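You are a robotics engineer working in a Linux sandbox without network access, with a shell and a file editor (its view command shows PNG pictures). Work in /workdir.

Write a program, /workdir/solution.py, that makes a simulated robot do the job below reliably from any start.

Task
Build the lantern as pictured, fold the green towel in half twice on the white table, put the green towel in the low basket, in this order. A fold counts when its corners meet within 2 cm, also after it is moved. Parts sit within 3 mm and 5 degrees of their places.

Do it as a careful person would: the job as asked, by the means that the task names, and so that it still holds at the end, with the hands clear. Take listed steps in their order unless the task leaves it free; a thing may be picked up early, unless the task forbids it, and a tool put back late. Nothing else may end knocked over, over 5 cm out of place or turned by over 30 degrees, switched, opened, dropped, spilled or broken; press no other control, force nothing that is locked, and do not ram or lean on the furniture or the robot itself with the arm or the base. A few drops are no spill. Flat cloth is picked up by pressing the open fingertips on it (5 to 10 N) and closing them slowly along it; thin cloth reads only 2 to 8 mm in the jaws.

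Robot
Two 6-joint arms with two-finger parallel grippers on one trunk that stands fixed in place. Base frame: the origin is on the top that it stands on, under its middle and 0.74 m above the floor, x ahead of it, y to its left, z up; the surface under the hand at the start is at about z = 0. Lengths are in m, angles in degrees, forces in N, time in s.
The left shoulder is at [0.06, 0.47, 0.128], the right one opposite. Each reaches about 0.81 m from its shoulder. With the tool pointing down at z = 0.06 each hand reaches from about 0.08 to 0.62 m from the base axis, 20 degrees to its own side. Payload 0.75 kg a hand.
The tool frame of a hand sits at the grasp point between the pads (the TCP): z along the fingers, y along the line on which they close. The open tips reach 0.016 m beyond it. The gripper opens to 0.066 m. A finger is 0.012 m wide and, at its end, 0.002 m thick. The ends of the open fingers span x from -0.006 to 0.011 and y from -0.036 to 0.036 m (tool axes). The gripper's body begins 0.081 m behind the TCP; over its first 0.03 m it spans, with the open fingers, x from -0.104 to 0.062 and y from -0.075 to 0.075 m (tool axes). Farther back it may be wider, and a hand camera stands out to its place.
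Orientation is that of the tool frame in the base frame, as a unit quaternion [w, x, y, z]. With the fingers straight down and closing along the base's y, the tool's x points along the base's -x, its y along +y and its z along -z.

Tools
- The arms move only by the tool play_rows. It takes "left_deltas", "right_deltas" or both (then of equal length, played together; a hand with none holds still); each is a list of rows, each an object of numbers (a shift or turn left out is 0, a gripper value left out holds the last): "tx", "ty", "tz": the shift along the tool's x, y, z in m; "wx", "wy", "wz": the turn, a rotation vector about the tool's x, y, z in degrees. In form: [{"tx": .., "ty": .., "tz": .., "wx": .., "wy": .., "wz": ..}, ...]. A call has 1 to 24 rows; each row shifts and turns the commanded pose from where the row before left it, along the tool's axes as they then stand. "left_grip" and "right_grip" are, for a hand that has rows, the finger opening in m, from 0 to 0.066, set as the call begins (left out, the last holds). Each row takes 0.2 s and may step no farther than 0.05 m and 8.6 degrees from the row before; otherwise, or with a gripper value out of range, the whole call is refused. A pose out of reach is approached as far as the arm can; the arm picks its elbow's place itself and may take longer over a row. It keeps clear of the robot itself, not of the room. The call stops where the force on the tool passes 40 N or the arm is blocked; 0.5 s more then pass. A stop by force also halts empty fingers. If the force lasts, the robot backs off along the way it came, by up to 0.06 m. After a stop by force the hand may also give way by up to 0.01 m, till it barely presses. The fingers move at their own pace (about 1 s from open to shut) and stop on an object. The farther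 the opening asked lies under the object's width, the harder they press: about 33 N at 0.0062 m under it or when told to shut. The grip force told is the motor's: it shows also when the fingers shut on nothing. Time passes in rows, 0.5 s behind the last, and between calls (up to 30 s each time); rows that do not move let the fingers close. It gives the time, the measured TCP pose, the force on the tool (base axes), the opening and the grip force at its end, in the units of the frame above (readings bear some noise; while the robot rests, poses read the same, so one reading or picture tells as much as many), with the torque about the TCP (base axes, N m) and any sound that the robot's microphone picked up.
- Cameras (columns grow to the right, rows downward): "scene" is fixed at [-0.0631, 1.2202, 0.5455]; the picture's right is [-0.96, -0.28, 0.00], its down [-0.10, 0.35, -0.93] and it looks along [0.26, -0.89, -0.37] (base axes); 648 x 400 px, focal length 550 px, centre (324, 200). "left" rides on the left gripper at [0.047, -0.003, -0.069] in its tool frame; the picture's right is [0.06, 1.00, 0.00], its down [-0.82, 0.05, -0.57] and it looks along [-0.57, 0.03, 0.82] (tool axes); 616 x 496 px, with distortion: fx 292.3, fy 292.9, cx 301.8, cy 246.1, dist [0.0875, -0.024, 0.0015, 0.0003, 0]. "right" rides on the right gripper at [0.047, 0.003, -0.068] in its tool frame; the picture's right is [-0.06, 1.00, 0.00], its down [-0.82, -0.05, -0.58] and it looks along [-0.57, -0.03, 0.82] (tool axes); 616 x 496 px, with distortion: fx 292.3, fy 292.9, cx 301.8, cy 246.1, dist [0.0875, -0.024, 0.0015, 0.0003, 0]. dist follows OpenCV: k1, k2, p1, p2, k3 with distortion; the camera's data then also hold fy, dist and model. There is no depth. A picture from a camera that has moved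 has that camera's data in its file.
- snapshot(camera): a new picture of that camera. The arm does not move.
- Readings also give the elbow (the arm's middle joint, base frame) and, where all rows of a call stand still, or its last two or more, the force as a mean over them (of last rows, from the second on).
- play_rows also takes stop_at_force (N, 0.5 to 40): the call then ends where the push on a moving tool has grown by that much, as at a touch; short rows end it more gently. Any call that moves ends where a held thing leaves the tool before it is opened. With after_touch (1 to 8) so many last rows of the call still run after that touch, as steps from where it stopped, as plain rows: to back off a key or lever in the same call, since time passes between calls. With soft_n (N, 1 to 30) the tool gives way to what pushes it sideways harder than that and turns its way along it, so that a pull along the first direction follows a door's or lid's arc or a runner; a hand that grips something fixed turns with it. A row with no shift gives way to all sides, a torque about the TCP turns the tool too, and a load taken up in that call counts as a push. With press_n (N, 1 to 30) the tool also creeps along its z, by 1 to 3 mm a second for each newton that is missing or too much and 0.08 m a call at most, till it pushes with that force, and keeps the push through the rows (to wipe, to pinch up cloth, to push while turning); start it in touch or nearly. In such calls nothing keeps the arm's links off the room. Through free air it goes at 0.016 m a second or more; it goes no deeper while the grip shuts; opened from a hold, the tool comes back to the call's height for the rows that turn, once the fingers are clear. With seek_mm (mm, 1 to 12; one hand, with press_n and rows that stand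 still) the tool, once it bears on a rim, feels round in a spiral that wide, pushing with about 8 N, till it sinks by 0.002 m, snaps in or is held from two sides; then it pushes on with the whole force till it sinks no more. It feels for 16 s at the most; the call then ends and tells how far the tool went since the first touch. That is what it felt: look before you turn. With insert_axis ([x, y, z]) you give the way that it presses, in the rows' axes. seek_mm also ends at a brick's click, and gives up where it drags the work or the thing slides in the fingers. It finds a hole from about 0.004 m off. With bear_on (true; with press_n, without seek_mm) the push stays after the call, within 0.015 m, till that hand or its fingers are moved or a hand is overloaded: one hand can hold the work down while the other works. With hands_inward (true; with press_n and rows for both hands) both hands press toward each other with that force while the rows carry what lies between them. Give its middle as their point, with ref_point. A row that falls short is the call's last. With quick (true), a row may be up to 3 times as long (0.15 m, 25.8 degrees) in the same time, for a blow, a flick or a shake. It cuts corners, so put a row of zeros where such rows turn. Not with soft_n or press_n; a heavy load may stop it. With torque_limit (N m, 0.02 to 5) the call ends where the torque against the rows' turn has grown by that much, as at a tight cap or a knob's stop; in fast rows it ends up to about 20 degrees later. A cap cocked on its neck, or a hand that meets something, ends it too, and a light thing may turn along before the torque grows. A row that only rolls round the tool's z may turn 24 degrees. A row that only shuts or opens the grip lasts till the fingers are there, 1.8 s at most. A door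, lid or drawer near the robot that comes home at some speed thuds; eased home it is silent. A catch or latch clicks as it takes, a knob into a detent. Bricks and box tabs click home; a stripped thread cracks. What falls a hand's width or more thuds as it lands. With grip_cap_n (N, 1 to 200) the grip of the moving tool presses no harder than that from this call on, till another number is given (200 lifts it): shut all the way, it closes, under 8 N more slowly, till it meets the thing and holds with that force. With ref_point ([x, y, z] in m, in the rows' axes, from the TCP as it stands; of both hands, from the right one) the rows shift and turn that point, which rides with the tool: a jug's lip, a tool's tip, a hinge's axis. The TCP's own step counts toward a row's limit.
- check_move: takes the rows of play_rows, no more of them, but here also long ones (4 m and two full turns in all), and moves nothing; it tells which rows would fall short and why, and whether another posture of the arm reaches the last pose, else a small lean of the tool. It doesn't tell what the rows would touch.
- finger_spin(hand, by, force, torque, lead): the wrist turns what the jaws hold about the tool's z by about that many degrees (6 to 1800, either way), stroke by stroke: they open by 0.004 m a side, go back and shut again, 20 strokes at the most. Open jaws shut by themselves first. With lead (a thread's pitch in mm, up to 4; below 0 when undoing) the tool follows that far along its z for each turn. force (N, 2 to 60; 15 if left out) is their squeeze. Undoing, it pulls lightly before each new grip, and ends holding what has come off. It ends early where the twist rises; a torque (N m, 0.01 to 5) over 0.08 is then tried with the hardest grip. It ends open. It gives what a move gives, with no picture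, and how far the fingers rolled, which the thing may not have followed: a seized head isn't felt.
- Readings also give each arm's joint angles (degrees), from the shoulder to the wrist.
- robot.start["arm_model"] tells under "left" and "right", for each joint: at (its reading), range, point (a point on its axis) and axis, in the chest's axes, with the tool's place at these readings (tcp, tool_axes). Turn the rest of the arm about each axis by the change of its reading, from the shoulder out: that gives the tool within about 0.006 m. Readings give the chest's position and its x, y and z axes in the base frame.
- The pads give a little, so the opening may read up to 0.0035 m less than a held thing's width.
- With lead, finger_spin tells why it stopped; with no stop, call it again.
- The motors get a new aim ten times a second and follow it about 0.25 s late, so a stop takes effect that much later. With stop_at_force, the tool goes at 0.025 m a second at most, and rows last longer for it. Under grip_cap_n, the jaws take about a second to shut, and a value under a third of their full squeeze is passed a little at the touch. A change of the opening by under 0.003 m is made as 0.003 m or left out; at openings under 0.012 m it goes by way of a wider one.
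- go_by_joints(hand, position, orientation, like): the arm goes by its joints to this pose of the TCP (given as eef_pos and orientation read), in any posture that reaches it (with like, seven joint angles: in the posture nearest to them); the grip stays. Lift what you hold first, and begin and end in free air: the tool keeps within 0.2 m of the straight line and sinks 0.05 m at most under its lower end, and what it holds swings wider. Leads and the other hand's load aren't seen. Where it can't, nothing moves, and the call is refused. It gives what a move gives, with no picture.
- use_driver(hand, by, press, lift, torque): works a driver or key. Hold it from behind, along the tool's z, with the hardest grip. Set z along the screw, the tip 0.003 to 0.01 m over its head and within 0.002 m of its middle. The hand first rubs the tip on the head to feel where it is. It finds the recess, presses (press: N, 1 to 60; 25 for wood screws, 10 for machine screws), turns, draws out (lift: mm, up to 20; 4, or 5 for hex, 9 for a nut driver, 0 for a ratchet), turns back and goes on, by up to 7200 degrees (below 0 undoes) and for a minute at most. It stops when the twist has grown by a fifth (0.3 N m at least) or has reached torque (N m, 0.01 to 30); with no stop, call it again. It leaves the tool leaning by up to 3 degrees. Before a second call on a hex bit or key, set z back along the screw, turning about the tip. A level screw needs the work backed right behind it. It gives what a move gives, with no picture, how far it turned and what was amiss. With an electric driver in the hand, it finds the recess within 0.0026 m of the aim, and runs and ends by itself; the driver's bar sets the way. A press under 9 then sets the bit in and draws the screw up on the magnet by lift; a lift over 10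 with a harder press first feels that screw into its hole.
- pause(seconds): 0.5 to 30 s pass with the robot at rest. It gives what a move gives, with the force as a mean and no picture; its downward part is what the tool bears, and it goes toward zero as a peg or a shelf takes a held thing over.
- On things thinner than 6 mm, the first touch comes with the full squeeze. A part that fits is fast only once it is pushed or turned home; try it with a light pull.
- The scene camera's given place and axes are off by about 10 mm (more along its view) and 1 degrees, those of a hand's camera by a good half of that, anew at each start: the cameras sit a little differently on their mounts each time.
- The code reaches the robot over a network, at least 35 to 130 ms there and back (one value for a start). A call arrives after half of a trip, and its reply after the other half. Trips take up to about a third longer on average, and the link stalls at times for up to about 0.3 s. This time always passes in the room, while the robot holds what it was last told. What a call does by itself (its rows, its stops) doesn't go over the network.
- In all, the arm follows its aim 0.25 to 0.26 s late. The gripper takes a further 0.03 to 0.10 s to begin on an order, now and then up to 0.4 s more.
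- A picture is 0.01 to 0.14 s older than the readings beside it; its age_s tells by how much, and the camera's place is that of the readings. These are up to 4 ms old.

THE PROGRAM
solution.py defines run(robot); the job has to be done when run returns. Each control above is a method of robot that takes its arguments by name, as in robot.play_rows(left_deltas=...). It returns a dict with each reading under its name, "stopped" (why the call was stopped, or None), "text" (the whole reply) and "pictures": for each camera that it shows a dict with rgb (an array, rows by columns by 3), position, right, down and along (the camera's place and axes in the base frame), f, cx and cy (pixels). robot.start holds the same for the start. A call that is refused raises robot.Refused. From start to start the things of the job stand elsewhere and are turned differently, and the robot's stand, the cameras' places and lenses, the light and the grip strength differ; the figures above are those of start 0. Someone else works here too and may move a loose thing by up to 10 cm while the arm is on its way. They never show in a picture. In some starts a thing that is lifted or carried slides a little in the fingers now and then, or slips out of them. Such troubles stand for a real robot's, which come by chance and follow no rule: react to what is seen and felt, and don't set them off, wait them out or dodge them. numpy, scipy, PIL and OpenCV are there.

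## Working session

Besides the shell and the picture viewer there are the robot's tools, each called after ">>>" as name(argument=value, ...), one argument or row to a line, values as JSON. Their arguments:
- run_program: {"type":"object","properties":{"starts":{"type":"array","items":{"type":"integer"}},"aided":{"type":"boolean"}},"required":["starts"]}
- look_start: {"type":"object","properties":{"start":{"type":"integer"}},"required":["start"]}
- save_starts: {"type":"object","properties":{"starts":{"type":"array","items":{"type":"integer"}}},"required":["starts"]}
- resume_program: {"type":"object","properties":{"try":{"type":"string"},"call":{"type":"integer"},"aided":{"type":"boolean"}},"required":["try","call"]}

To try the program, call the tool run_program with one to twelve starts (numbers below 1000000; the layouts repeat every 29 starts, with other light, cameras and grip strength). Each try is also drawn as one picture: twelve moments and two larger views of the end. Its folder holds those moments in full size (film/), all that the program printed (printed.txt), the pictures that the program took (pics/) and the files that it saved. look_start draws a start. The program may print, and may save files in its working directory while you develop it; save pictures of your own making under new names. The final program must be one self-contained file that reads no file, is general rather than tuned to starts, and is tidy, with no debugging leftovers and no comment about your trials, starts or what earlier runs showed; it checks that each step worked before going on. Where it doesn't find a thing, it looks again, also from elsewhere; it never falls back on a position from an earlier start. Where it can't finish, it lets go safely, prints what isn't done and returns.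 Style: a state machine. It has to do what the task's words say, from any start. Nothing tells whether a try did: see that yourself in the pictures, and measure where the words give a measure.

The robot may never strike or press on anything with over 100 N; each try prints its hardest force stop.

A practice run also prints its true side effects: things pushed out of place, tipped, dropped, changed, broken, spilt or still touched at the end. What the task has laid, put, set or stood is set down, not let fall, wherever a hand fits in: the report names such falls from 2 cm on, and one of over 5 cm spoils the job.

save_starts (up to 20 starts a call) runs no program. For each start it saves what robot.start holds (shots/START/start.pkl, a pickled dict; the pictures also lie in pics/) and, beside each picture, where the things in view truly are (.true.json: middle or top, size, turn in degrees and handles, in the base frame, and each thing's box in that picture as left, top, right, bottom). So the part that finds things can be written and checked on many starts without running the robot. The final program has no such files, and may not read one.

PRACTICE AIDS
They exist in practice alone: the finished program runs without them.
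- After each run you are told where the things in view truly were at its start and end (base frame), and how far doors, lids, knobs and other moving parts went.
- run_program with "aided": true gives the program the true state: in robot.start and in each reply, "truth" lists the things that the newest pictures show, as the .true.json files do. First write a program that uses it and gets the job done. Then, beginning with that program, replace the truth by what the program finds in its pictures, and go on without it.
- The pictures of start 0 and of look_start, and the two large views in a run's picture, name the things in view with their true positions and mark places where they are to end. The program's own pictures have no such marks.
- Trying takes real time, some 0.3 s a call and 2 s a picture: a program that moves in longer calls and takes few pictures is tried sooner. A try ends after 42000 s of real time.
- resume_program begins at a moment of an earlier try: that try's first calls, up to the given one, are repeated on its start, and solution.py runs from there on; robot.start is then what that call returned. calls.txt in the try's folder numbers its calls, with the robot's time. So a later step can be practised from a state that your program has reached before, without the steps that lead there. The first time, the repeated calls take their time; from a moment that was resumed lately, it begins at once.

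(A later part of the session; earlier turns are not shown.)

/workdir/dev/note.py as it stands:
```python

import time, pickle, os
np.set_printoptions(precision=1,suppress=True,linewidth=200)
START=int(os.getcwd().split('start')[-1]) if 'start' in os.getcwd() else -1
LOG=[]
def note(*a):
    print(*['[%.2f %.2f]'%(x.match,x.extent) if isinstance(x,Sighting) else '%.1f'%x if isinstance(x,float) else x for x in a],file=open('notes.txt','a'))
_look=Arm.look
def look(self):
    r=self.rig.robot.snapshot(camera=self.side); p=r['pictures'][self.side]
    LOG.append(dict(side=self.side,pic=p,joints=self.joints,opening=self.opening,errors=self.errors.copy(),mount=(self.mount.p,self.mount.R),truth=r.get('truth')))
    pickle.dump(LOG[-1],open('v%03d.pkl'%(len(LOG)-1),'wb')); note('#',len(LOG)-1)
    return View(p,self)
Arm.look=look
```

```bash
cd /workdir && wc -l src/*.py && cat mk.sh && cat src/70_towel.py
```

```text
   101 src/10_geometry.py
   159 src/20_camera.py
   246 src/30_arm.py
   278 src/40_parts.py
   440 src/50_lantern.py
   182 src/60_cloth.py
   432 src/70_towel.py
   168 src/90_job.py
  2006 total
#!/bin/bash
# usage: mk.sh [python lines]  builds the practice solution.py from src/*, the practice hooks and the given lines
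cd /workdir; (cat src/*.py dev/note.py dev/hooks.py; for x in "$@"; do if [ -f "$x" ]; then cat "$x"; else echo "$x"; fi; done) > solution.py; python3 -c "import ast;ast.parse(open('/workdir/solution.py').read())" && wc -l solution.py


# ---------------------------------------------------------------- handling the towel

LOOKOUTS = [(0.35, 0.1, 0.0), (0.35, -0.2, 0.0), (0.35, -0.45, 0.0), (0.35, 0.35, 0.0)]
INSET = 0.018                              # how far from its tip the fingers take a corner
CORNER_OPENING = 0.058
# How far the hands aim beyond their goals and beside them. The inner layers of the second fold come out longer
# than the outer ones; the first fold is laid aside by half of that, so that both pairs of corners share it.
FIRST_AIM, SECOND_AIM = (0.027, 0.0105), (0.0145, 0.0)
EMPTY = 0.001                              # fingers that shut farther than this hold no cloth


def within_reach(arm, tips, R):
    """The hand with its fingertips at a point, leaning away from the shoulder as far as that takes."""
    for lean in range(0, 61):
        pose = tips_at(tips, turned(direction(arm.bearing(tips) - 90) * lean) @ R)
        joints = arm.joints_for(pose)
        if joints is not None and joints[2] > 36:
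            return pose
    raise Trouble(f"the {arm.side} hand cannot reach {tips.round(3)}")


def at_ease(arm, *poses):
    """Whether the arm reaches these poses with some way left in every joint."""
    joints = [arm.joints_for(pose, margin=4) for pose in poses]
    return all(q is not None and q[2] > 36 for q in joints)


def track(arm, stops):
    """Rows that take the fingertips through these (point, axes, number of rows)."""
    last, path = Pose(arm.target.outward(TIPS), arm.target.R), []
    for point, R, count in stops:
        goal = Pose(point, within_reach(arm, point, R).R)
        between = [last.toward(goal, (i + 1) / count) for i in range(count)]
        path += [arm.needs(within_reach(arm, pose.p, pose.R)) for pose in between]
        last = goal
    return path


class Pinch:
    """A hand's hold on an edge of the towel: the outer finger stands on the table beside it, the inner one on the cloth."""

    def __init__(self, arm, inward, facing, aside, opening):
        self.arm, self.inward, self.opening = arm, inward, opening
        self.along, self.across = direction(inward), direction(inward + 90)
        self.facing = facing               # where the camera looks, from the inward heading
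        self.aside = aside                 # how far the hold is from the corner, along `across`
        self.depth = opening - 0.005       # how far from the edge the inner finger stands

    def axes(self, lean, nod=0.0):
        """The hand with its fingertips leaning inward, and by `nod` the way that the camera looks."""
        return turned(-self.across * lean) @ hand_axes(self.inward + self.facing, nod)


class Hands:
    """What the two hands can do with cloth: look at it, slide it, take it, carry it and let it go."""

    def __init__(self, rig, lantern):
        self.rig, self.left, self.right = rig, rig.left, rig.right
        self.lantern, self.basket = lantern, None
        self.paths, self.summit = {}, 0    # the carry under way, and the row from which it goes on rather than back

    def other(self, arm):
        return self.right if arm is self.left else self.left

    def nearer_arm(self, point):
        return self.left if point[1] > 0 else self.right

    def room(self, arm, pose, opening=OPEN):
        """How far the hand in this pose stays from the other hand, the lantern, the trunk, the basket and the table's back."""
        points, others = pose.outward(hand_hull(opening)), self.other(arm).target.outward(hand_hull(0.0))
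        posts = np.array([(*self.lantern[:2], FOOT.radius, SEAT[CROWN] + CROWN.height), (0, 0, 0.05, 0.5)])
        return min(np.linalg.norm(points[:, None] - others, axis=2).min() - 0.025, clearance(points, posts),
                   self.basket.clearance(points) - 0.004, (0.545 + 0.3 * points[:, 2] - points[:, 0]).min())

    def reach(self, arm, pose, opening=OPEN):
        """Goes to a pose over the lantern and the basket, or just over the towel if it is near."""
        arm.travel(pose, 0.07 if length((arm.target.p - pose.p)[:2]) < 0.08 else 0.15, opening)

    def park(self, arm):
        bearing = -35 if arm is self.left else 35
        pose = Pose(at_height(arm.shoulder + direction(bearing) * 0.2, 0.22), hand_axes(bearing))
        if length(arm.target.p - pose.p) > 0.02:
            arm.travel(pose, 0.15, OPEN)

    def camera_over(self, arm, spot, yaw, height, lean=0):
        """The hand with its camera at this height and the spot in the part of the picture that the fingers leave free."""
        for lean in range(lean, 50, 2):
            R = hand_axes(yaw, lean)
            eye = at_height(spot, height) - direction(yaw) * height * np.tan(np.radians(lean + 14))
            pose = Pose(eye - R @ arm.mount.p, R)
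            if arm.reaches(pose) and arm.needs(pose)[2] > 34:
                return pose
        raise Trouble(f"the {arm.side} hand cannot look at {spot.round(3)}")

    def look_at(self, spot):
        arm = self.nearer_arm(spot)
        self.park(self.other(arm))
        arm.travel(self.camera_over(arm, spot, arm.bearing(spot), 0.32), 0.15, OPEN)
        return arm.look()

    def inspect(self, arm, corner, slack=0.035):
        """Looks closely at a corner of the towel; gives that of the uppermost layer and that of the outline."""
        ways = []
        for aside in (0, -20, 20, -40, 40, -60, 60):
            for lean in (14, 6):
                try:
                    pose = self.camera_over(arm, corner.tip, corner.inward + aside, 0.165, lean)
                except Trouble:
                    continue
                ways += [pose] if self.room(arm, pose) > 0.015 else []
        self.reach(arm, ways[0] if ways else self.camera_over(arm, corner.tip, arm.bearing(corner.tip), 0.2))
        view = arm.look()
        lowest = Corner(at_height(corner.tip, level(1)), corner.inward)
        return find_corner(view, corner, slack), find_corner(view, lowest, slack, uppermost=False)

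    def settle(self, arm, point, R, opening=None):
        """Brings the fingertips to rest at a point in free air, from above."""
        for attempt in range(5):
            arm.play(arm.ease_down(tips_at(point, R), 0.005), opening)
            if length(arm.tips - point) < 0.0012:
                break

    def touch(self, arm, point, R, opening=None):
        """Lowers the fingertips till they bear on something near this point; gives their height."""
        self.settle(arm, point + UP * 0.013, R, opening)
        for height in point[2] + np.arange(0.003, -0.016, -0.0015):
            arm.move(tips_at(at_height(point, height), R), step=0.003, free=False)
            if arm.tips[2] > height + 0.002:
                return arm.tips[2]
        raise Trouble("the fingers find nothing to rest on")

    def slide(self, grip, goal, turn, layers):
        """Slides and turns the towel by pressing the open fingertips on it."""
        def poses(yaw, lean, z):
            return [tips_at(at_height(grip + (goal - grip) * share, z), hand_axes(yaw + turn * share, lean)) for share in np.linspace(0, 1, 7)]

        ways = [(lean + abs(wrapped(yaw + turn / 2 - arm.bearing(grip))) / 10, arm, yaw, lean)
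                for arm in (self.left, self.right) for yaw in heading(goal - grip) + np.array([0, 180]) for lean in range(0, 46, 3)
                if at_ease(arm, *poses(yaw, lean, 0.0), *poses(yaw, lean, 0.06))]
        if not ways:
            raise Trouble("the towel is out of reach")
        _, arm, yaw, lean = min(ways, key=lambda way: way[0])
        self.park(self.other(arm))
        self.reach(arm, poses(yaw, lean, 0.06)[0])
        height = self.touch(arm, at_height(grip, layers * LAYER), hand_axes(yaw, lean)) - 0.0035
        arm.move(*poses(yaw, lean, height), step=0.008, free=False)
        note("slid", arm.side, lean, grip / MM, (goal - grip) / MM, turn, (arm.tips - goal) / MM, arm.force)
        arm.move(arm.target.shifted(UP * 0.05), step=0.01)

    def way_to(self, arm, corner):
        """The hand's axes for a corner: the fingers close across it, and lean only along it."""
        ways = []
        for half_turn in (0, 180):
            for skew in range(-15, 16, 5):
                for lean in range(-21, 46, 3):
                    poses = [tips_at(corner.inset(INSET) + UP * z, hand_axes(corner.inward + half_turn + skew, lean)) for z in (0, 0.05)]
                    if at_ease(arm, *poses):
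                        room = min(0.02, *(self.room(arm, pose, CORNER_OPENING) for pose in poses))
                        awkward = abs(lean) * (2 if lean < 0 else 1) + 1.5 * abs(skew) + half_turn / 10 + abs(arm.needs(poses[0])[5]) / 10
                        ways += [(awkward - 2 * room / MM, poses[0].R, room, half_turn, skew, lean)] if room > 0 else []
        if not ways:
            raise Trouble("a corner of the towel is out of reach")
        note("way", arm.side, *min(ways, key=lambda way: way[0])[2:])
        return min(ways, key=lambda way: way[0])[1]

    def take(self, arm, corner, below=0):
        """Takes a corner from above: one that lies within the towel, or one with so many layers right under it."""
        for attempt in range(2):
            R = self.way_to(arm, corner)
            self.reach(arm, tips_at(corner.inset(INSET) + UP * 0.05, R))
            guess, corner = corner, find_corner(arm.look(), corner, 0.04)
            if corner is None:
                raise Trouble("a corner of the towel is not where it was")
            if length(corner.tip - guess.tip) < 0.025 and abs(wrapped(corner.inward - guess.inward)) < 15:
                break
        place, beside = corner.inset(INSET), at_height(corner.inset(-0.025), 0)
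        under = self.touch(arm, beside if below else at_height(place, LAYER), R, CORNER_OPENING) + below * LAYER
        self.settle(arm, at_height(place, under + 0.02), R)
        for height in under + np.array([0.0045, 0.0032, 0.002]):       # the fingers shut just clear of the cloth below
            path = arm.line(tips_at(at_height(place, height + 0.0005), R), step=0.002)
            arm.play([None] * 3 * (arm.opening < 0.02) + path, CORNER_OPENING, free=False)
            if arm.tips[2] > height + 0.0005:
                arm.move(arm.target.shifted(UP * (height - arm.tips[2])), step=0.0015, free=False)
            at = arm.tips - at_height(place, under)
            arm.hold_still(5, grip=0)
            note("take", arm.side, "touch", under / MM, "shut", at / MM, "lean", 180 - Pose(R=R).tilt(), "w", arm.opening / MM)
            if arm.opening > EMPTY:
                return corner
        raise Trouble("the fingers have missed the towel")

    def straddle(self, pinch, corner, layers):
        """Sets the open fingers astride the edge beside a corner and presses them down."""
        arm, height = pinch.arm, level((layers + 1) // 2)
        lean = np.degrees(np.arctan2(layers * 0.0035, pinch.opening))
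        for attempt in range(2):
            lookout = at_height(corner.tip, 0.08) + pinch.across * np.clip(pinch.aside, -0.02, 0.02) + pinch.along * 0.01
            ways = [pinch.axes(lean, nod) for nod in sorted(range(-30, 31, 3), key=abs)]
            ways = [R for R in ways if at_ease(arm, tips_at(lookout, R), tips_at(at_height(corner.tip, 0) + pinch.across * pinch.aside, R))]
            if not ways:
                raise Trouble("an edge of the towel is out of reach")
            self.reach(arm, tips_at(lookout, ways[0]))
            view = arm.look()
            guess, corner = corner, find_corner(view, Corner(at_height(corner.tip, height), corner.inward), 0.035, uppermost=False)
            if corner is None:
                raise Trouble("a corner of the towel is not where it was")
            if length((corner.tip - guess.tip)[:2]) < 0.025:
                break
        edge = at_height(corner.tip, 0) + pinch.across * pinch.aside
        rim = Pose(edge, about_z(pinch.inward)).inward(np.pad(Spread([view], height).rim, ((0, 0), (0, 1))))
        rim = rim[(np.abs(rim[:, 1]) < 0.008) & (np.abs(rim[:, 0]) < 0.02), 0]
        edge += pinch.along * (rim.mean() - 0.001 if len(rim) else 0.0)
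        middle = edge + pinch.along * (pinch.depth - pinch.opening / 2)
        touch = self.touch(arm, middle + UP * layers * 0.002, ways[0], pinch.opening)
        give = 0.007 * length((middle - arm.shoulder)[:2])             # the arm is the softer the farther it reaches
        arm.move(tips_at(at_height(middle, touch - give), ways[0]), step=0.002, free=False)
        pinch.depth, pinch.aside = (arm.tips - edge) @ pinch.along + pinch.opening / 2, (arm.tips - corner.tip) @ pinch.across
        note("pinch", arm.side, "off", (edge - corner.tip) @ pinch.along / MM, "touch", touch / MM, "a", pinch.depth / MM, "side", pinch.aside / MM, arm.force)

    def shut(self, arms, layers):
        self.rig.play({arm: [None] * 5 for arm in arms}, {arm: 0 for arm in arms}, free=False)
        note("shut", *[arm.opening / MM for arm in arms])
        if any(arm.opening < EMPTY * layers ** 1.3 for arm in arms):
            raise Trouble("the fingers have missed the towel")

    def carry(self, stops, summit, free=False):
        """Moves the hands together through their stops; after so many of these there is no way back."""
        self.paths = {arm: [arm.aim] + track(arm, stops[arm]) for arm in stops}
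        self.summit = sum(stop[2] for stop in next(iter(stops.values()))[:summit])
        note("room", *[min(self.room(a, a.true_pose(q), 0.005) for q in p[len(p) // 2:]) / MM for a, p in self.paths.items()])
        self.rig.play({arm: path[1:] for arm, path in self.paths.items()}, {}, free=free)
        note("carried", *[(arm.tips - stops[arm][-1][0]) / MM for arm in stops], *[arm.opening / MM for arm in stops])
        self.paths = {}

    def release(self, *arms, opening=0.04, away=UP * 0.05):
        self.rig.play({arm: [None] * 4 for arm in arms}, {arm: opening for arm in arms}, free=False)
        self.rig.play({arm: track(arm, [(arm.target.outward(TIPS) + away, arm.target.R, 5)]) for arm in arms}, {})

    def let_go(self):
        """Ends a carry that was cut short, at its nearer end, and opens the hands there."""
        paths, self.paths = self.paths, {}
        if any(EMPTY < arm.opening < 0.03 for arm in paths):
            row = int(np.mean([np.abs(np.array(path) - arm.joints).sum(1).argmin() for arm, path in paths.items()]))
            self.rig.play({arm: path[row:] if row > self.summit else path[row:0:-1] for arm, path in paths.items()}, {}, free=False)
        shut = [arm for arm in (self.left, self.right) if arm.opening < 0.03]
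        if shut:
            self.release(*shut)


class Towel:
    """The towel's part of the job. The first fold goes from far to near, the second from left to right."""

    def __init__(self, rig, lantern):
        self.hands, self.left, self.right = Hands(rig, lantern), rig.left, rig.right; self.rig = rig
        self.spread = None                 # the towel as last seen
        self.size = None                   # of the open towel
        self.folds = 0
        self.goals = {}                    # the corners on which each hand has laid its own
        self.tops = {}                     # and its own, as they were seen to lie there
        self.pinch = None                  # the hold by which the folded towel is carried

    def find_basket(self):
        hands = self.hands
        for spot in ([hands.basket.middle] if hands.basket else []) + sorted(np.array(LOOKOUTS), key=lambda spot: spot[1]):
            views = [hands.look_at(spot)]
            basket = find_basket(views, spot, 3)
            if basket:
                views += [hands.look_at(basket.middle + direction(basket.turn) * end) for end in (-0.12, 0.06)]
                basket = find_basket(views, basket.middle, 4, basket.turn + np.arange(-9, 9.1, 1))
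            if basket:
                hands.basket = basket
                return
        raise Trouble("the basket is not in sight")

    def look_over(self):
        """Looks till the towel's whole outline has been seen, and tells from its size how often it is folded."""
        views, spots = [], ([self.spread.middle] if self.spread else []) + list(np.array(LOOKOUTS))
        while spots and len(views) < 10:
            views.append(self.hands.look_at(spots.pop(0)))
            spread = Spread(views, level(min(self.folds + 1, 2)))
            if spread.area > 0.01 and len(spread.unseen) < 8:
                self.spread = spread.measure()
                self.size = self.size or spread.depth * spread.width
                self.folds = int(np.clip(round(np.log2(self.size / (spread.depth * spread.width))), 0, 2))
                note("spread", self.folds, spread.area * 1e4, spread.middle[:2] / MM, spread.turn, *[c.tip[:2] / MM for c in spread.corners])
                return spread
            if spread.area > 0.01:
                crowd = (np.linalg.norm(spread.unseen[:, None] - spread.unseen, axis=2) < 0.1).sum(1)
                spots.insert(0, at_height(spread.unseen[crowd.argmax()], 0))
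        raise Trouble("the towel is not wholly in sight")

    def flaps(self):
        """The corners that lie turned over on the open towel, each with the place where it belongs."""
        flaps = [(self.spread.flap(corner), corner.tip) for corner in self.spread.corners]
        return [(flap, place) for flap, place in flaps if flap]

    def turn_back(self, corners, below=0):
        """Each hand takes a corner and lays it out flat at its place."""
        stops = {}
        for arm, (corner, place) in corners.items():
            start = self.hands.take(arm, corner, below).tip
            way, half, R = unit(at_height(place - start, 0)), length(place - start) / 2, arm.target.R
            stops[arm] = [(at_height(start + way * (half - 0.015), max(half - 0.025, 0.035)), R, 6 + 3 * below),
                          (at_height(place - way * min(0.065, 0.8 * half), 0.035), turned(np.cross(UP, way) * 15) @ R, 7 + 3 * below)]
        self.hands.carry(stops, 1)
        self.hands.release(*stops)

    def open_flap(self):
        corner, place = self.flaps()[-1]
        arm = self.left if place[1] > self.spread.middle[1] else self.right
        self.hands.park(self.hands.other(arm))
        self.turn_back({arm: (corner, place)})

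    def open_fold(self):
        spread = self.spread
        back = direction(spread.turn) * 2 * spread.depth if self.folds == 1 else direction(spread.turn + 90) * 2 * spread.width
        self.turn_back({arm: (top, top.tip + back + unit(back) * 0.04) for arm, top in self.tops.items()}, self.folds)

    def place(self):
        """Where the towel's middle should lie for the next step: in reach, and clear of the basket and the lantern."""
        basket, half = self.hands.basket, self.spread.width / 2
        rim = basket.frame.outward(np.array([[-1, 1, 0], [1, 1, 0]]) * [basket.LENGTH / 2, basket.WIDTH / 2, 0])[:, 1].max()
        right_end = max(min(-0.16, self.hands.lantern[1] - 0.11 - 2 * half), rim + 0.065)
        return np.array([(0.325, 0.275, 0.275)[self.folds], right_end + half, 0.0])

    def out_of_place(self):
        off = np.abs(self.place() - self.spread.middle)[:2]
        return (off > ((0.015, 0.015), (0.045, 0.025), (0.07, 0.05))[self.folds]).any() or abs(self.spread.turn) > (8, 12, 25)[self.folds]

    def slide(self):
        place, middle, turn = self.place(), self.spread.middle, -self.spread.turn
        way = place - middle
        if length(way) < 0.03 and abs(turn) > 5:                   # it is turned by drawing one end aside
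            way = direction(self.spread.turn + 90) * np.sign(way[1])
        grip = middle if self.folds == 2 else self.spread.leading_spot(way, 0.038)
        self.hands.slide(grip, place + about_z(turn) @ (grip - middle), turn, 2 ** self.folds)
        self.spread.middle = place

    def fold(self, pinches, corners, goals, span, aim, lean):
        """Pinches an edge beside its corners, lifts it upright, sights the goals again and lays it down on them."""
        hands, layers = self.hands, 2 ** self.folds
        for pinch, corner in zip(pinches, corners):
            hands.straddle(pinch, corner, layers)
        arms, rows = [pinch.arm for pinch in pinches], int(span / 0.035)
        hands.shut(arms, layers); tr(self, '')
        self.goals = {pinch.arm: Corner(goal.tip - pinch.along * pinch.opening / 3, goal.inward) for pinch, goal in zip(pinches, goals)}

        def stop(pinch, height, lean, rows, back=0.0, nod=0.0):
            """The fingertips with so much of the cloth hanging from them, the rest lying where it belongs."""
            height = min(height, span / 2 - pinch.depth)
            place = (at_height(self.goals[pinch.arm].tip, height + 0.002 + 0.006 * layers) + pinch.across * (pinch.aside + aim[1])
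                     + pinch.along * (aim[0] - pinch.depth - height - back))
            return place, pinch.axes(lean, nod), rows

        hands.carry({pinch.arm: [(at_height(pinch.arm.tips, 0.025) + pinch.along * 0.015, pinch.arm.target.R, 3),
                                 stop(pinch, span, 12, rows, 0.01, -12 * self.folds)] for pinch in pinches}, 2, free=True)
        for pinch in pinches:
            expected = self.goals[pinch.arm]
            goal = self.goals[pinch.arm] = find_corner(pinch.arm.look(), expected, 0.04, uppermost=False) or expected
            note("goal", pinch.arm.side, (goal.tip - expected.tip)[:2] / MM)
            if self.folds:                 # as far as the pinch has not drawn the towel along, it has slid toward the edge
                pinch.depth -= 0.8 * np.clip((goal.tip - expected.tip) @ pinch.along, -0.012, 0.012)
        hands.carry({pinch.arm: [stop(pinch, span, 10, 2), stop(pinch, 0.05, -0.6 * lean, rows),
                                 stop(pinch, 0.015 + 0.005 * layers, -lean, 5)] for pinch in pinches}, 0)
        hands.release(*arms, opening=0.03, away=pinches[0].along * 0.04 + UP * 0.035)

    def fold_once(self):
        near_right, far_right, far_left, near_left = self.spread.corners
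        inward = self.spread.turn + 180
        pinches = [Pinch(self.right, inward, -90, -0.018, 0.045), Pinch(self.left, inward, 90, 0.018, 0.045)]
        self.fold(pinches, (far_right, far_left), (near_right, near_left), self.spread.depth, FIRST_AIM, 35)

    def fold_twice(self):
        near_right, _, _, near_left = self.spread.corners
        self.hands.park(self.right)
        self.fold([Pinch(self.left, self.spread.turn - 90, 90, 0.05, 0.055)], [near_left], [near_right], self.spread.width, SECOND_AIM, 10)

    def misfit(self):
        """How far the uppermost corners lie from those below; one that doesn't show is taken to lie where it was sighted."""
        near_right, _, _, near_left = self.spread.corners
        corners = {self.right: near_right, self.left: near_left} if self.folds == 1 else {self.left: near_right}
        self.hands.park(self.right)
        gaps, self.tops = [], {}
        for arm, corner in corners.items():
            top, outline = self.hands.inspect(arm, Corner(at_height(corner.tip, level(2 * self.folds)), corner.inward))
            if top is None or outline is None:
                raise Trouble("a corner of the fold is not to be seen")
            self.tops[arm] = top
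            gaps += [length((top.tip - lower.tip)[:2]) for lower in (outline, self.goals.get(arm, outline))]
            note("misfit", arm.side, (top.tip - outline.tip)[:2] / MM, (top.tip - self.goals.get(arm, outline).tip)[:2] / MM)
        self.goals = {}
        return max(gaps)

    def pick_up(self):
        """Takes all four layers by their open end, beside the corners, and lifts them till they hang free."""
        hands, arm = self.hands, self.right
        hands.park(self.left)
        self.pinch = pinch = Pinch(arm, self.spread.turn + 90, -90, -0.04, OPEN)
        hands.straddle(pinch, self.spread.corners[0], 4)
        hands.shut([arm], 4); tr(self, '')
        start, R = at_height(arm.tips, 0), arm.target.R
        hands.carry({arm: [(start + pinch.along * inward + UP * z, R, rows)
                           for inward, z, rows in ((0.025, 0.065, 5), (0.09, 0.22, 8), (0.09, 0.33, 4))]}, 3, free=True)

    def lay_in(self):
        """Sights the basket again, lets the towel's lower end down at its far end and draws the rest toward the near end."""
        hands, arm = self.hands, self.right
        centred = self.spread.depth / 2 + self.pinch.aside

        def over_basket(x, y, z, rows):
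            return hands.basket.frame.outward(np.array([x, y, z])), Pinch(arm, hands.basket.turn, -90, 0, 0).axes(12), rows

        views = []
        for x, y, rows in ((0.0, 0.13, 16), (0.08, 0.06, 4), (-0.08, 0.06, 5)):
            hands.carry({arm: [over_basket(x, y, 0.33, rows)]}, 0, free=True)
            views.append(arm.look())
            seen = find_basket(views, hands.basket.middle, 4, hands.basket.turn + np.arange(-30, 31, 1.5))
            if seen:
                hands.basket = seen if length(seen.middle - hands.basket.middle) > 0.015 else hands.basket
                break
        hands.carry({arm: [over_basket(x, centred * share, z, rows) for x, share, z, rows in (
            (0.04, 0.25, 0.33, 6), (0.13, 0.25, 0.235, 7), (0.09, 0.3, 0.195, 4), (0.01, 0.5, 0.115, 6), (-0.08, 0.75, 0.04, 6),
            (-0.095, 0.75, 0.024, 3))]}, 0); tr(self, '')
        hands.release(arm, opening=0.05, away=UP * 0.1)

    def lies_in_basket(self):
        basket = self.hands.basket
        spread = Spread([self.hands.look_at(basket.middle + direction(basket.turn) * end) for end in (-0.1, 0.04)], 0.025)
        beyond = np.abs(basket.frame.inward(np.pad(spread.rim, ((0, 0), (0, 1))))[:, :2]) - [basket.LENGTH / 2, basket.WIDTH / 2]
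        note("inside", spread.area * 1e4, beyond.max(0) / MM)
        return spread.area > 0.02 and beyond.max() < 0.008
```

```bash
cd /workdir && cat src/90_job.py && cat src/60_cloth.py
```

```text
# ---------------------------------------------------------------- the job

class Job:
    """The state machine. Each state does one step and names the next; trouble leads to its fallback state."""

    FALLBACK = {"survey": "survey", "place_foot": "put_back", "pick_part": "put_back", "fit_part": "put_back",
                "check_part": "put_back", "put_back": "put_back", "find_basket": "find_basket"}
    PATIENCE = 10                          # setbacks allowed for one part or one fold
    TOLERANCE = 0.02                       # how far apart the corners of a fold may lie

    def __init__(self, robot):
        self.rig = Rig(robot)
        self.lantern, self.towel = Lantern(self.rig), None
        self.state, self.setbacks, self.attempts = "survey", 0, 0
        self.parts = list(PARTS)           # still to be put in place
        self.carried = False               # whether the part in turn has been over the lantern
        self.good_folds, self.in_basket = 0, False

    def step(self):
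        try:
            self.state = getattr(self, self.state)()
        except (Trouble, self.rig.robot.Refused) as trouble:
            print(f"{self.state}: {trouble}")
            note("TROUBLE", trouble)
            self.setbacks += 4 if self.state == "survey" else 1
            if self.state == "finish":
                self.state = None
            else:
                self.state = self.FALLBACK.get(self.state, "let_go") if self.setbacks <= self.PATIENCE else "finish"

    def park(self, arm, bearing, reach=0.24):
        arm.travel(Pose(at_height(arm.shoulder + direction(bearing) * reach, 0.24), hand_axes(bearing)), 0.2, OPEN)

    def survey(self):
        self.park(self.rig.right, 40)
        self.lantern.survey()
        self.park(self.rig.left, 0)
        self.lantern.calibrate_other_arm(self.rig.right)
        self.park(self.rig.right, 40)
        return "place_foot"

    def next_part(self):
        self.parts.pop(0)
        self.setbacks, self.carried = 0, False
        return "pick_part" if self.parts else "find_basket"

    def place_foot(self):
        site = self.lantern.site()
        if length((site - self.lantern.places[FOOT])[:2]) > 0.01:
            self.lantern.pick(FOOT)
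            self.lantern.set_down(FOOT, site)
            if not self.lantern.find_foot(self.rig.left.look(), 0.006):
                raise Trouble("the foot does not stand where it was set down")
        return self.next_part()

    def pick_part(self):
        self.lantern.pick(self.parts[0])
        return "fit_part"

    def fit_part(self):
        self.carried = True
        self.lantern.fit(self.parts[0])
        return "check_part"

    def check_part(self):
        self.carried = False
        if not self.lantern.is_seated(self.parts[0]):
            raise Trouble(f"the {self.parts[0].name} does not sit in its place")
        self.lantern.accept(self.parts[0])
        return self.next_part()

    def put_back(self):
        fallen = self.carried and not self.lantern.is_holding()
        self.lantern.put_back(self.parts[0])
        self.carried = fallen
        if self.lantern.foot_lost:
            self.lantern.look_for(FOOT)
        if self.parts[0] is FOOT:
            return "place_foot"
        return "check_part" if fallen else "pick_part"

    def find_basket(self):
        self.towel = self.towel or Towel(self.rig, self.lantern.places[FOOT])
        self.towel.find_basket()
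        return "look_at_towel"

    def look_at_towel(self):
        towel = self.towel
        towel.look_over()
        self.good_folds = min(self.good_folds, towel.folds)
        if towel.folds > self.good_folds:
            return "check_fold"
        if towel.folds == 0 and towel.flaps():
            return "open_flap"
        return "slide_towel" if towel.out_of_place() else ("fold_once", "fold_twice", "pick_up_towel")[towel.folds]

    def attempt(self, action):
        """Does something to the towel, unless that has been tried too often."""
        self.attempts += 1
        if self.attempts > self.PATIENCE:
            self.setbacks = self.PATIENCE
            raise Trouble("the towel does not do as it should")
        action()

    def open_flap(self):
        self.attempt(self.towel.open_flap)
        return "look_at_towel"

    def slide_towel(self):
        self.attempt(self.towel.slide)
        return "look_at_towel"

    def fold_once(self):
        self.attempt(self.towel.fold_once)
        return "look_at_towel"

    def fold_twice(self):
        self.attempt(self.towel.fold_twice)
        return "look_at_towel"

    def check_fold(self):
        if self.towel.misfit() > self.TOLERANCE:
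            print("check_fold: the corners do not meet")
            return "open_fold"
        self.good_folds, self.setbacks, self.attempts = self.towel.folds, 0, 0
        return "slide_towel" if self.towel.out_of_place() else ("fold_twice", "pick_up_towel")[self.good_folds - 1]

    def open_fold(self):
        self.attempt(self.towel.open_fold)
        return "look_at_towel"

    def pick_up_towel(self):
        self.attempt(self.towel.pick_up)
        return "lay_in_basket"

    def lay_in_basket(self):
        self.towel.lay_in()
        return "check_basket"

    def check_basket(self):
        self.in_basket = self.towel.lies_in_basket()
        if not self.in_basket:
            print("check_basket: the towel does not lie within the basket")
        return "finish"

    def let_go(self):
        self.towel.hands.let_go()
        return "look_at_towel"

    def finish(self):
        """Frees both hands, takes them out of the way and tells what is left undone."""
        undone = [f"the lantern's {shape.name} is not in its place" for shape in self.parts]
        undone += ["the towel is not folded twice"] * (self.good_folds < 2) + ["the towel is not in the basket"] * (not self.in_basket)
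        print("Not done: " + "; ".join(undone) if undone else "Done.")
        if self.towel:
            self.towel.hands.let_go()
        elif self.lantern.held is not None:
            self.lantern.put_back(self.parts[0])
        self.park(self.rig.left, -20)
        self.park(self.rig.right, 20)


def run(robot):
    job = Job(robot)
    while job.state:
        job.step()


# ---------------------------------------------------------------- finding the towel and the basket

LAYER = 0.005                              # what each layer of the towel adds to its height


def level(layers):
    """Height of the uppermost of so many layers."""
    return layers * LAYER - 0.002


def cloth_from_above(view, chart, z):
    """On a chart: how much each place looks like the towel, its brightness, and where the view shows it."""
    light, valid = view.from_above(chart, z)
    light = light * view.white / view.white[1] / view.arm.tint + 0.002
    green = np.log(light[..., 1] / light[..., 0]) + 0.5 * np.log(light[..., 1] / light[..., 2])
    return np.float32(np.clip((green - 0.15) / 0.25, 0, 1)), np.float32(np.log(light[..., 1] + 0.01)), np.float32(valid)


def slid(image, cells):
    """The image as it is so many cells farther on."""
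    return cv2.warpAffine(image, np.float32([[1, 0, -cells[1]], [0, 1, -cells[0]]]), image.shape[::-1])


def line_mean(image, along, start, end):
    """The mean of an image along a line from each of its cells."""
    half = int(max(abs(start), abs(end))) + 1
    kernel = np.zeros((2 * half + 1, 2 * half + 1), np.float32)
    np.add.at(kernel, tuple(np.int32(np.round(half + np.outer(along[:2], np.linspace(start, end, 200))))), 1 / 200)
    return cv2.filter2D(image, -1, kernel, borderType=cv2.BORDER_CONSTANT)


class Corner:
    """A corner of the cloth, with the heading from its tip into the cloth."""

    def __init__(self, tip, inward, score=0.0):
        self.tip, self.inward, self.score = np.array(tip, float), inward, score

    def inset(self, depth):
        return self.tip + direction(self.inward) * depth


def find_corner(view, guess, slack, uppermost=True, side_length=0.06):
    """The corner near a guess: that of the uppermost layer, whose edges cast thin shadows, or that of the outline."""
    step = MM if slack < 0.05 else 2 * MM
    chart = Chart(guess.tip - slack - side_length - 0.02, guess.tip + slack + side_length + 0.02, step)
    green, bright, valid = cloth_from_above(view, chart, guess.tip[2])
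    scores, headings = [], []
    for side in (1, -1):
        angles, rays = guess.inward + side * 45 + np.arange(-24, 25, 3), []
        for angle in angles:
            along, out = direction(angle), direction(angle + side * 90) * MM / step
            greens, brights = (line_mean(image, along, -0.004 / step, 0.004 / step) for image in (green, bright))
            inside, outside = slid(greens, -2.5 * out), slid(greens, 2.5 * out)
            edge = inside - outside
            if uppermost:
                shadow = slid(brights, 2 * out)
                depth = np.minimum(slid(brights, -2 * out), slid(brights, 11 * out) + 0.02) - shadow
                edge = 0.6 * edge + inside * outside * depth / (np.abs(depth) + 0.08)
            shown = np.float32(slid(valid, -6 * out) + slid(valid, 11 * out) > 1.99)
            total, count = (line_mean(np.float32(image), along, 0.003 / step, side_length / step) for image in (edge * shown, shown))
            rays.append(total / (count + 0.15) * 1.15 - 0.003 * abs(angle - angles.mean()))
        scores.append(np.max(rays, axis=0))
        headings.append(angles[np.argmax(rays, axis=0)])
    away = np.linalg.norm(chart.points(guess.tip[2]) - guess.tip, axis=2) / slack
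    merit = np.where((away < 1) & (valid > 0), scores[0] + scores[1] + 0.5 * np.minimum(*scores) - 0.15 * away, -1)
    cell = np.unravel_index(merit.argmax(), merit.shape)
    score = min(scores[0][cell], scores[1][cell])
    note("corner", chart.place(cell) / MM, headings[0][cell], headings[1][cell], "%.2f %.2f" % (scores[0][cell], scores[1][cell]))
    if merit[cell] < 0 or score < 0.38:
        return None
    return Corner(at_height(chart.place(cell), guess.tip[2]), (headings[0][cell] + headings[1][cell]) / 2, score)


class Spread:
    """The towel's outline in some views, and the four-sided figure that it fills or would fill if it lay open."""

    def __init__(self, views, z):
        self.chart = chart = Chart((0.0, -0.62), (0.72, 0.62), 0.002)
        seen, green = np.zeros((2, *chart.shape))
        for view in views:
            cloth, _, valid = cloth_from_above(view, chart, z)
            weight = valid * (view.camera.p[2] / np.sum((chart.points() - view.camera.p) ** 2, axis=2)) ** 2
            seen, green = seen + weight, green + weight * cloth
        mask = cv2.morphologyEx(np.uint8(green > 0.5 * seen), cv2.MORPH_OPEN, disc(2))
        count, labels, stats, _ = cv2.connectedComponentsWithStats(mask)
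        areas = np.r_[0, stats[1:, cv2.CC_STAT_AREA]] * chart.step ** 2
        self.mask, self.area, self.z = np.uint8(labels == areas.argmax()), areas.max(), z
        cells = max(cv2.findContours(self.mask, cv2.RETR_EXTERNAL, cv2.CHAIN_APPROX_NONE)[0], key=len)[:, 0, ::-1]
        self.rim = chart.place(cells)
        self.unseen = self.rim[cv2.erode(np.uint8(seen > 0), disc(3))[tuple(cells.T)] == 0]

    def measure(self):
        """Finds the corners, the middle, the heading of the sides that run away from the robot, and the size."""
        self.corners = self.four_sides(self.z)
        for corner in self.corners:
            outermost = self.rim[(self.rim @ direction(corner.inward)[:2]).argmin()]
            if self.flap(corner) is None and length(outermost - corner.tip[:2]) < 0.035:
                corner.tip = at_height(outermost, self.z) - direction(corner.inward) * 0.003
        a, b, c, d = (at_height(corner.tip, 0) for corner in self.corners)
        self.middle, self.turn = (a + b + c + d) / 4, heading(b + c - a - d + np.cross(c + d - a - b, UP))
        self.depth, self.width = length(b + c - a - d) / 2, length(c + d - a - b) / 2
        return self

    def leading_spot(self, way, margin):
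        """The place on the towel that lies foremost when it slides this way, a margin inside its rim."""
        inside = cv2.distanceTransform(self.mask, cv2.DIST_L2, 5) * self.chart.step
        spots = self.middle + unit(way) * np.arange(0, 0.3, 0.005)[:, None]
        return spots[np.flatnonzero(np.r_[True, self.chart.lookup(inside, spots)[1:] >= margin]).max()]

    def four_sides(self, z):
        """The corners in turn: near right, far right, far left, near left."""
        tangents = np.roll(self.rim, -6, 0) - np.roll(self.rim, 6, 0)
        facing = np.degrees(np.arctan2(tangents[:, 1], tangents[:, 0])) - 90
        turn = max(range(-44, 46), key=lambda t: np.exp(-(((facing - t + 45) % 90 - 45) / 8) ** 2).sum() * (1 - abs(t) / 200))
        sides = []
        for nominal in turn + np.array([180, 270, 0, 90]):
            lines = []
            for angle in nominal + np.arange(-18, 19):
                normal = direction(angle)[:2]
                offsets = self.rim[np.abs(wrapped(facing - angle)) < 25] @ normal
                support = (np.abs(offsets - offsets[:, None]) < 0.003).sum(1)
                lines += [(support.max(), angle, offsets[support == support.max()].mean())] if len(offsets) else []
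            if not lines:
                raise Trouble("the towel's outline has no four sides")
            sides.append(max(lines)[1:])
        return [Corner(at_height(np.linalg.solve([direction(a)[:2], direction(b)[:2]], [s, t]), z), a + wrapped(b - a) / 2 + 180)
                for (a, s), (b, t) in zip(sides, sides[1:] + sides[:1])]

    def flap(self, corner):
        """Where a corner should lie that has been turned over onto the towel; None if it lies out flat."""
        nearest = self.rim[np.linalg.norm(self.rim - corner.tip[:2], axis=1).argmin()]
        if length(nearest - corner.tip[:2]) < 0.025:
            return None
        crease = self.rim[np.linalg.norm(self.rim - nearest, axis=1) < 0.7 * length(nearest - corner.tip[:2])]
        normal = at_height(np.linalg.svd(crease - crease.mean(0), full_matrices=False)[2][1], 0)
        depth = (at_height(crease.mean(0), 0) - corner.tip) @ normal
        tip = corner.tip + normal * 2 * depth
        return Corner(at_height(tip, level(2)), 2 * heading(normal) + 180 - corner.inward)


class Basket:
    """The low wire basket: the middle of its floor and the heading of its long sides."""

    LENGTH, WIDTH, HEIGHT = 0.368, 0.188, 0.068    # of its rim
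    FLOOR = 0.005

    def __init__(self, middle, turn):
        self.frame, self.middle, self.turn = Pose(middle, about_z(turn)), middle, turn

    def clearance(self, points):
        beyond = np.abs(self.frame.inward(points)) - [self.LENGTH / 2, self.WIDTH / 2, self.HEIGHT]
        return np.where(beyond.max(1) > 0, np.linalg.norm(np.maximum(beyond, 0), axis=1), beyond.max(1)).min()


def find_basket(views, near, sides_needed, turns=np.arange(-90, 90, 1.5)):
    """The basket near a place, by the dark wire of its rim; None unless so many of its sides show."""
    chart = Chart(near - 0.42, near + 0.42, 0.003)
    wire, seen = np.zeros((2, *chart.shape), np.float32)
    for view in views:
        light, valid = view.from_above(chart, Basket.HEIGHT)
        bright = np.log(light[..., 1] + 0.02)
        valid = cv2.erode(np.uint8(valid & ~(cv2.morphologyEx(np.uint8(is_green(light)), cv2.MORPH_OPEN, disc(3)) > 0)), disc(2))
        wire += valid * np.clip(cv2.morphologyEx(bright, cv2.MORPH_BLACKHAT, disc(3)), 0, 1.2) * np.clip(1.5 - 5 * light[..., 1], 0, 1)
        seen += valid
    shown = np.float32(seen > 0)
    wire = blurred(wire / np.maximum(seen, 1), 0.6)
    best = (0.0, None, None)
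    for turn in turns:
        sides = []
        for angle, long, apart in ((turn, Basket.LENGTH, Basket.WIDTH), (turn + 90, Basket.WIDTH, Basket.LENGTH)):
            half, out = (long / 2 - 0.015) / chart.step, direction(angle + 90) / chart.step
            total, count = (line_mean(image, direction(angle), -half, half) for image in (wire, shown))
            line = total / (count + 0.1)
            sides += [slid(line, out * way * apart / 2) - 0.5 * slid(line, out * way * (apart / 2 + 0.009)) for way in (1, -1)]
        merit = np.mean(sides, axis=0) + np.sort(sides, axis=0)[-sides_needed]
        if merit.max() > best[0]:
            cell = np.unravel_index(merit.argmax(), merit.shape)
            best = (merit.max(), Basket(at_height(chart.place(cell), 0), turn), sorted(side[cell] for side in sides))
    note("basket", best[1] and best[1].middle / MM, best[1] and best[1].turn, np.array(best[2] or [0]) * 100)
    return best[1] if best[1] and best[2][-sides_needed] > 0.3 else None
```

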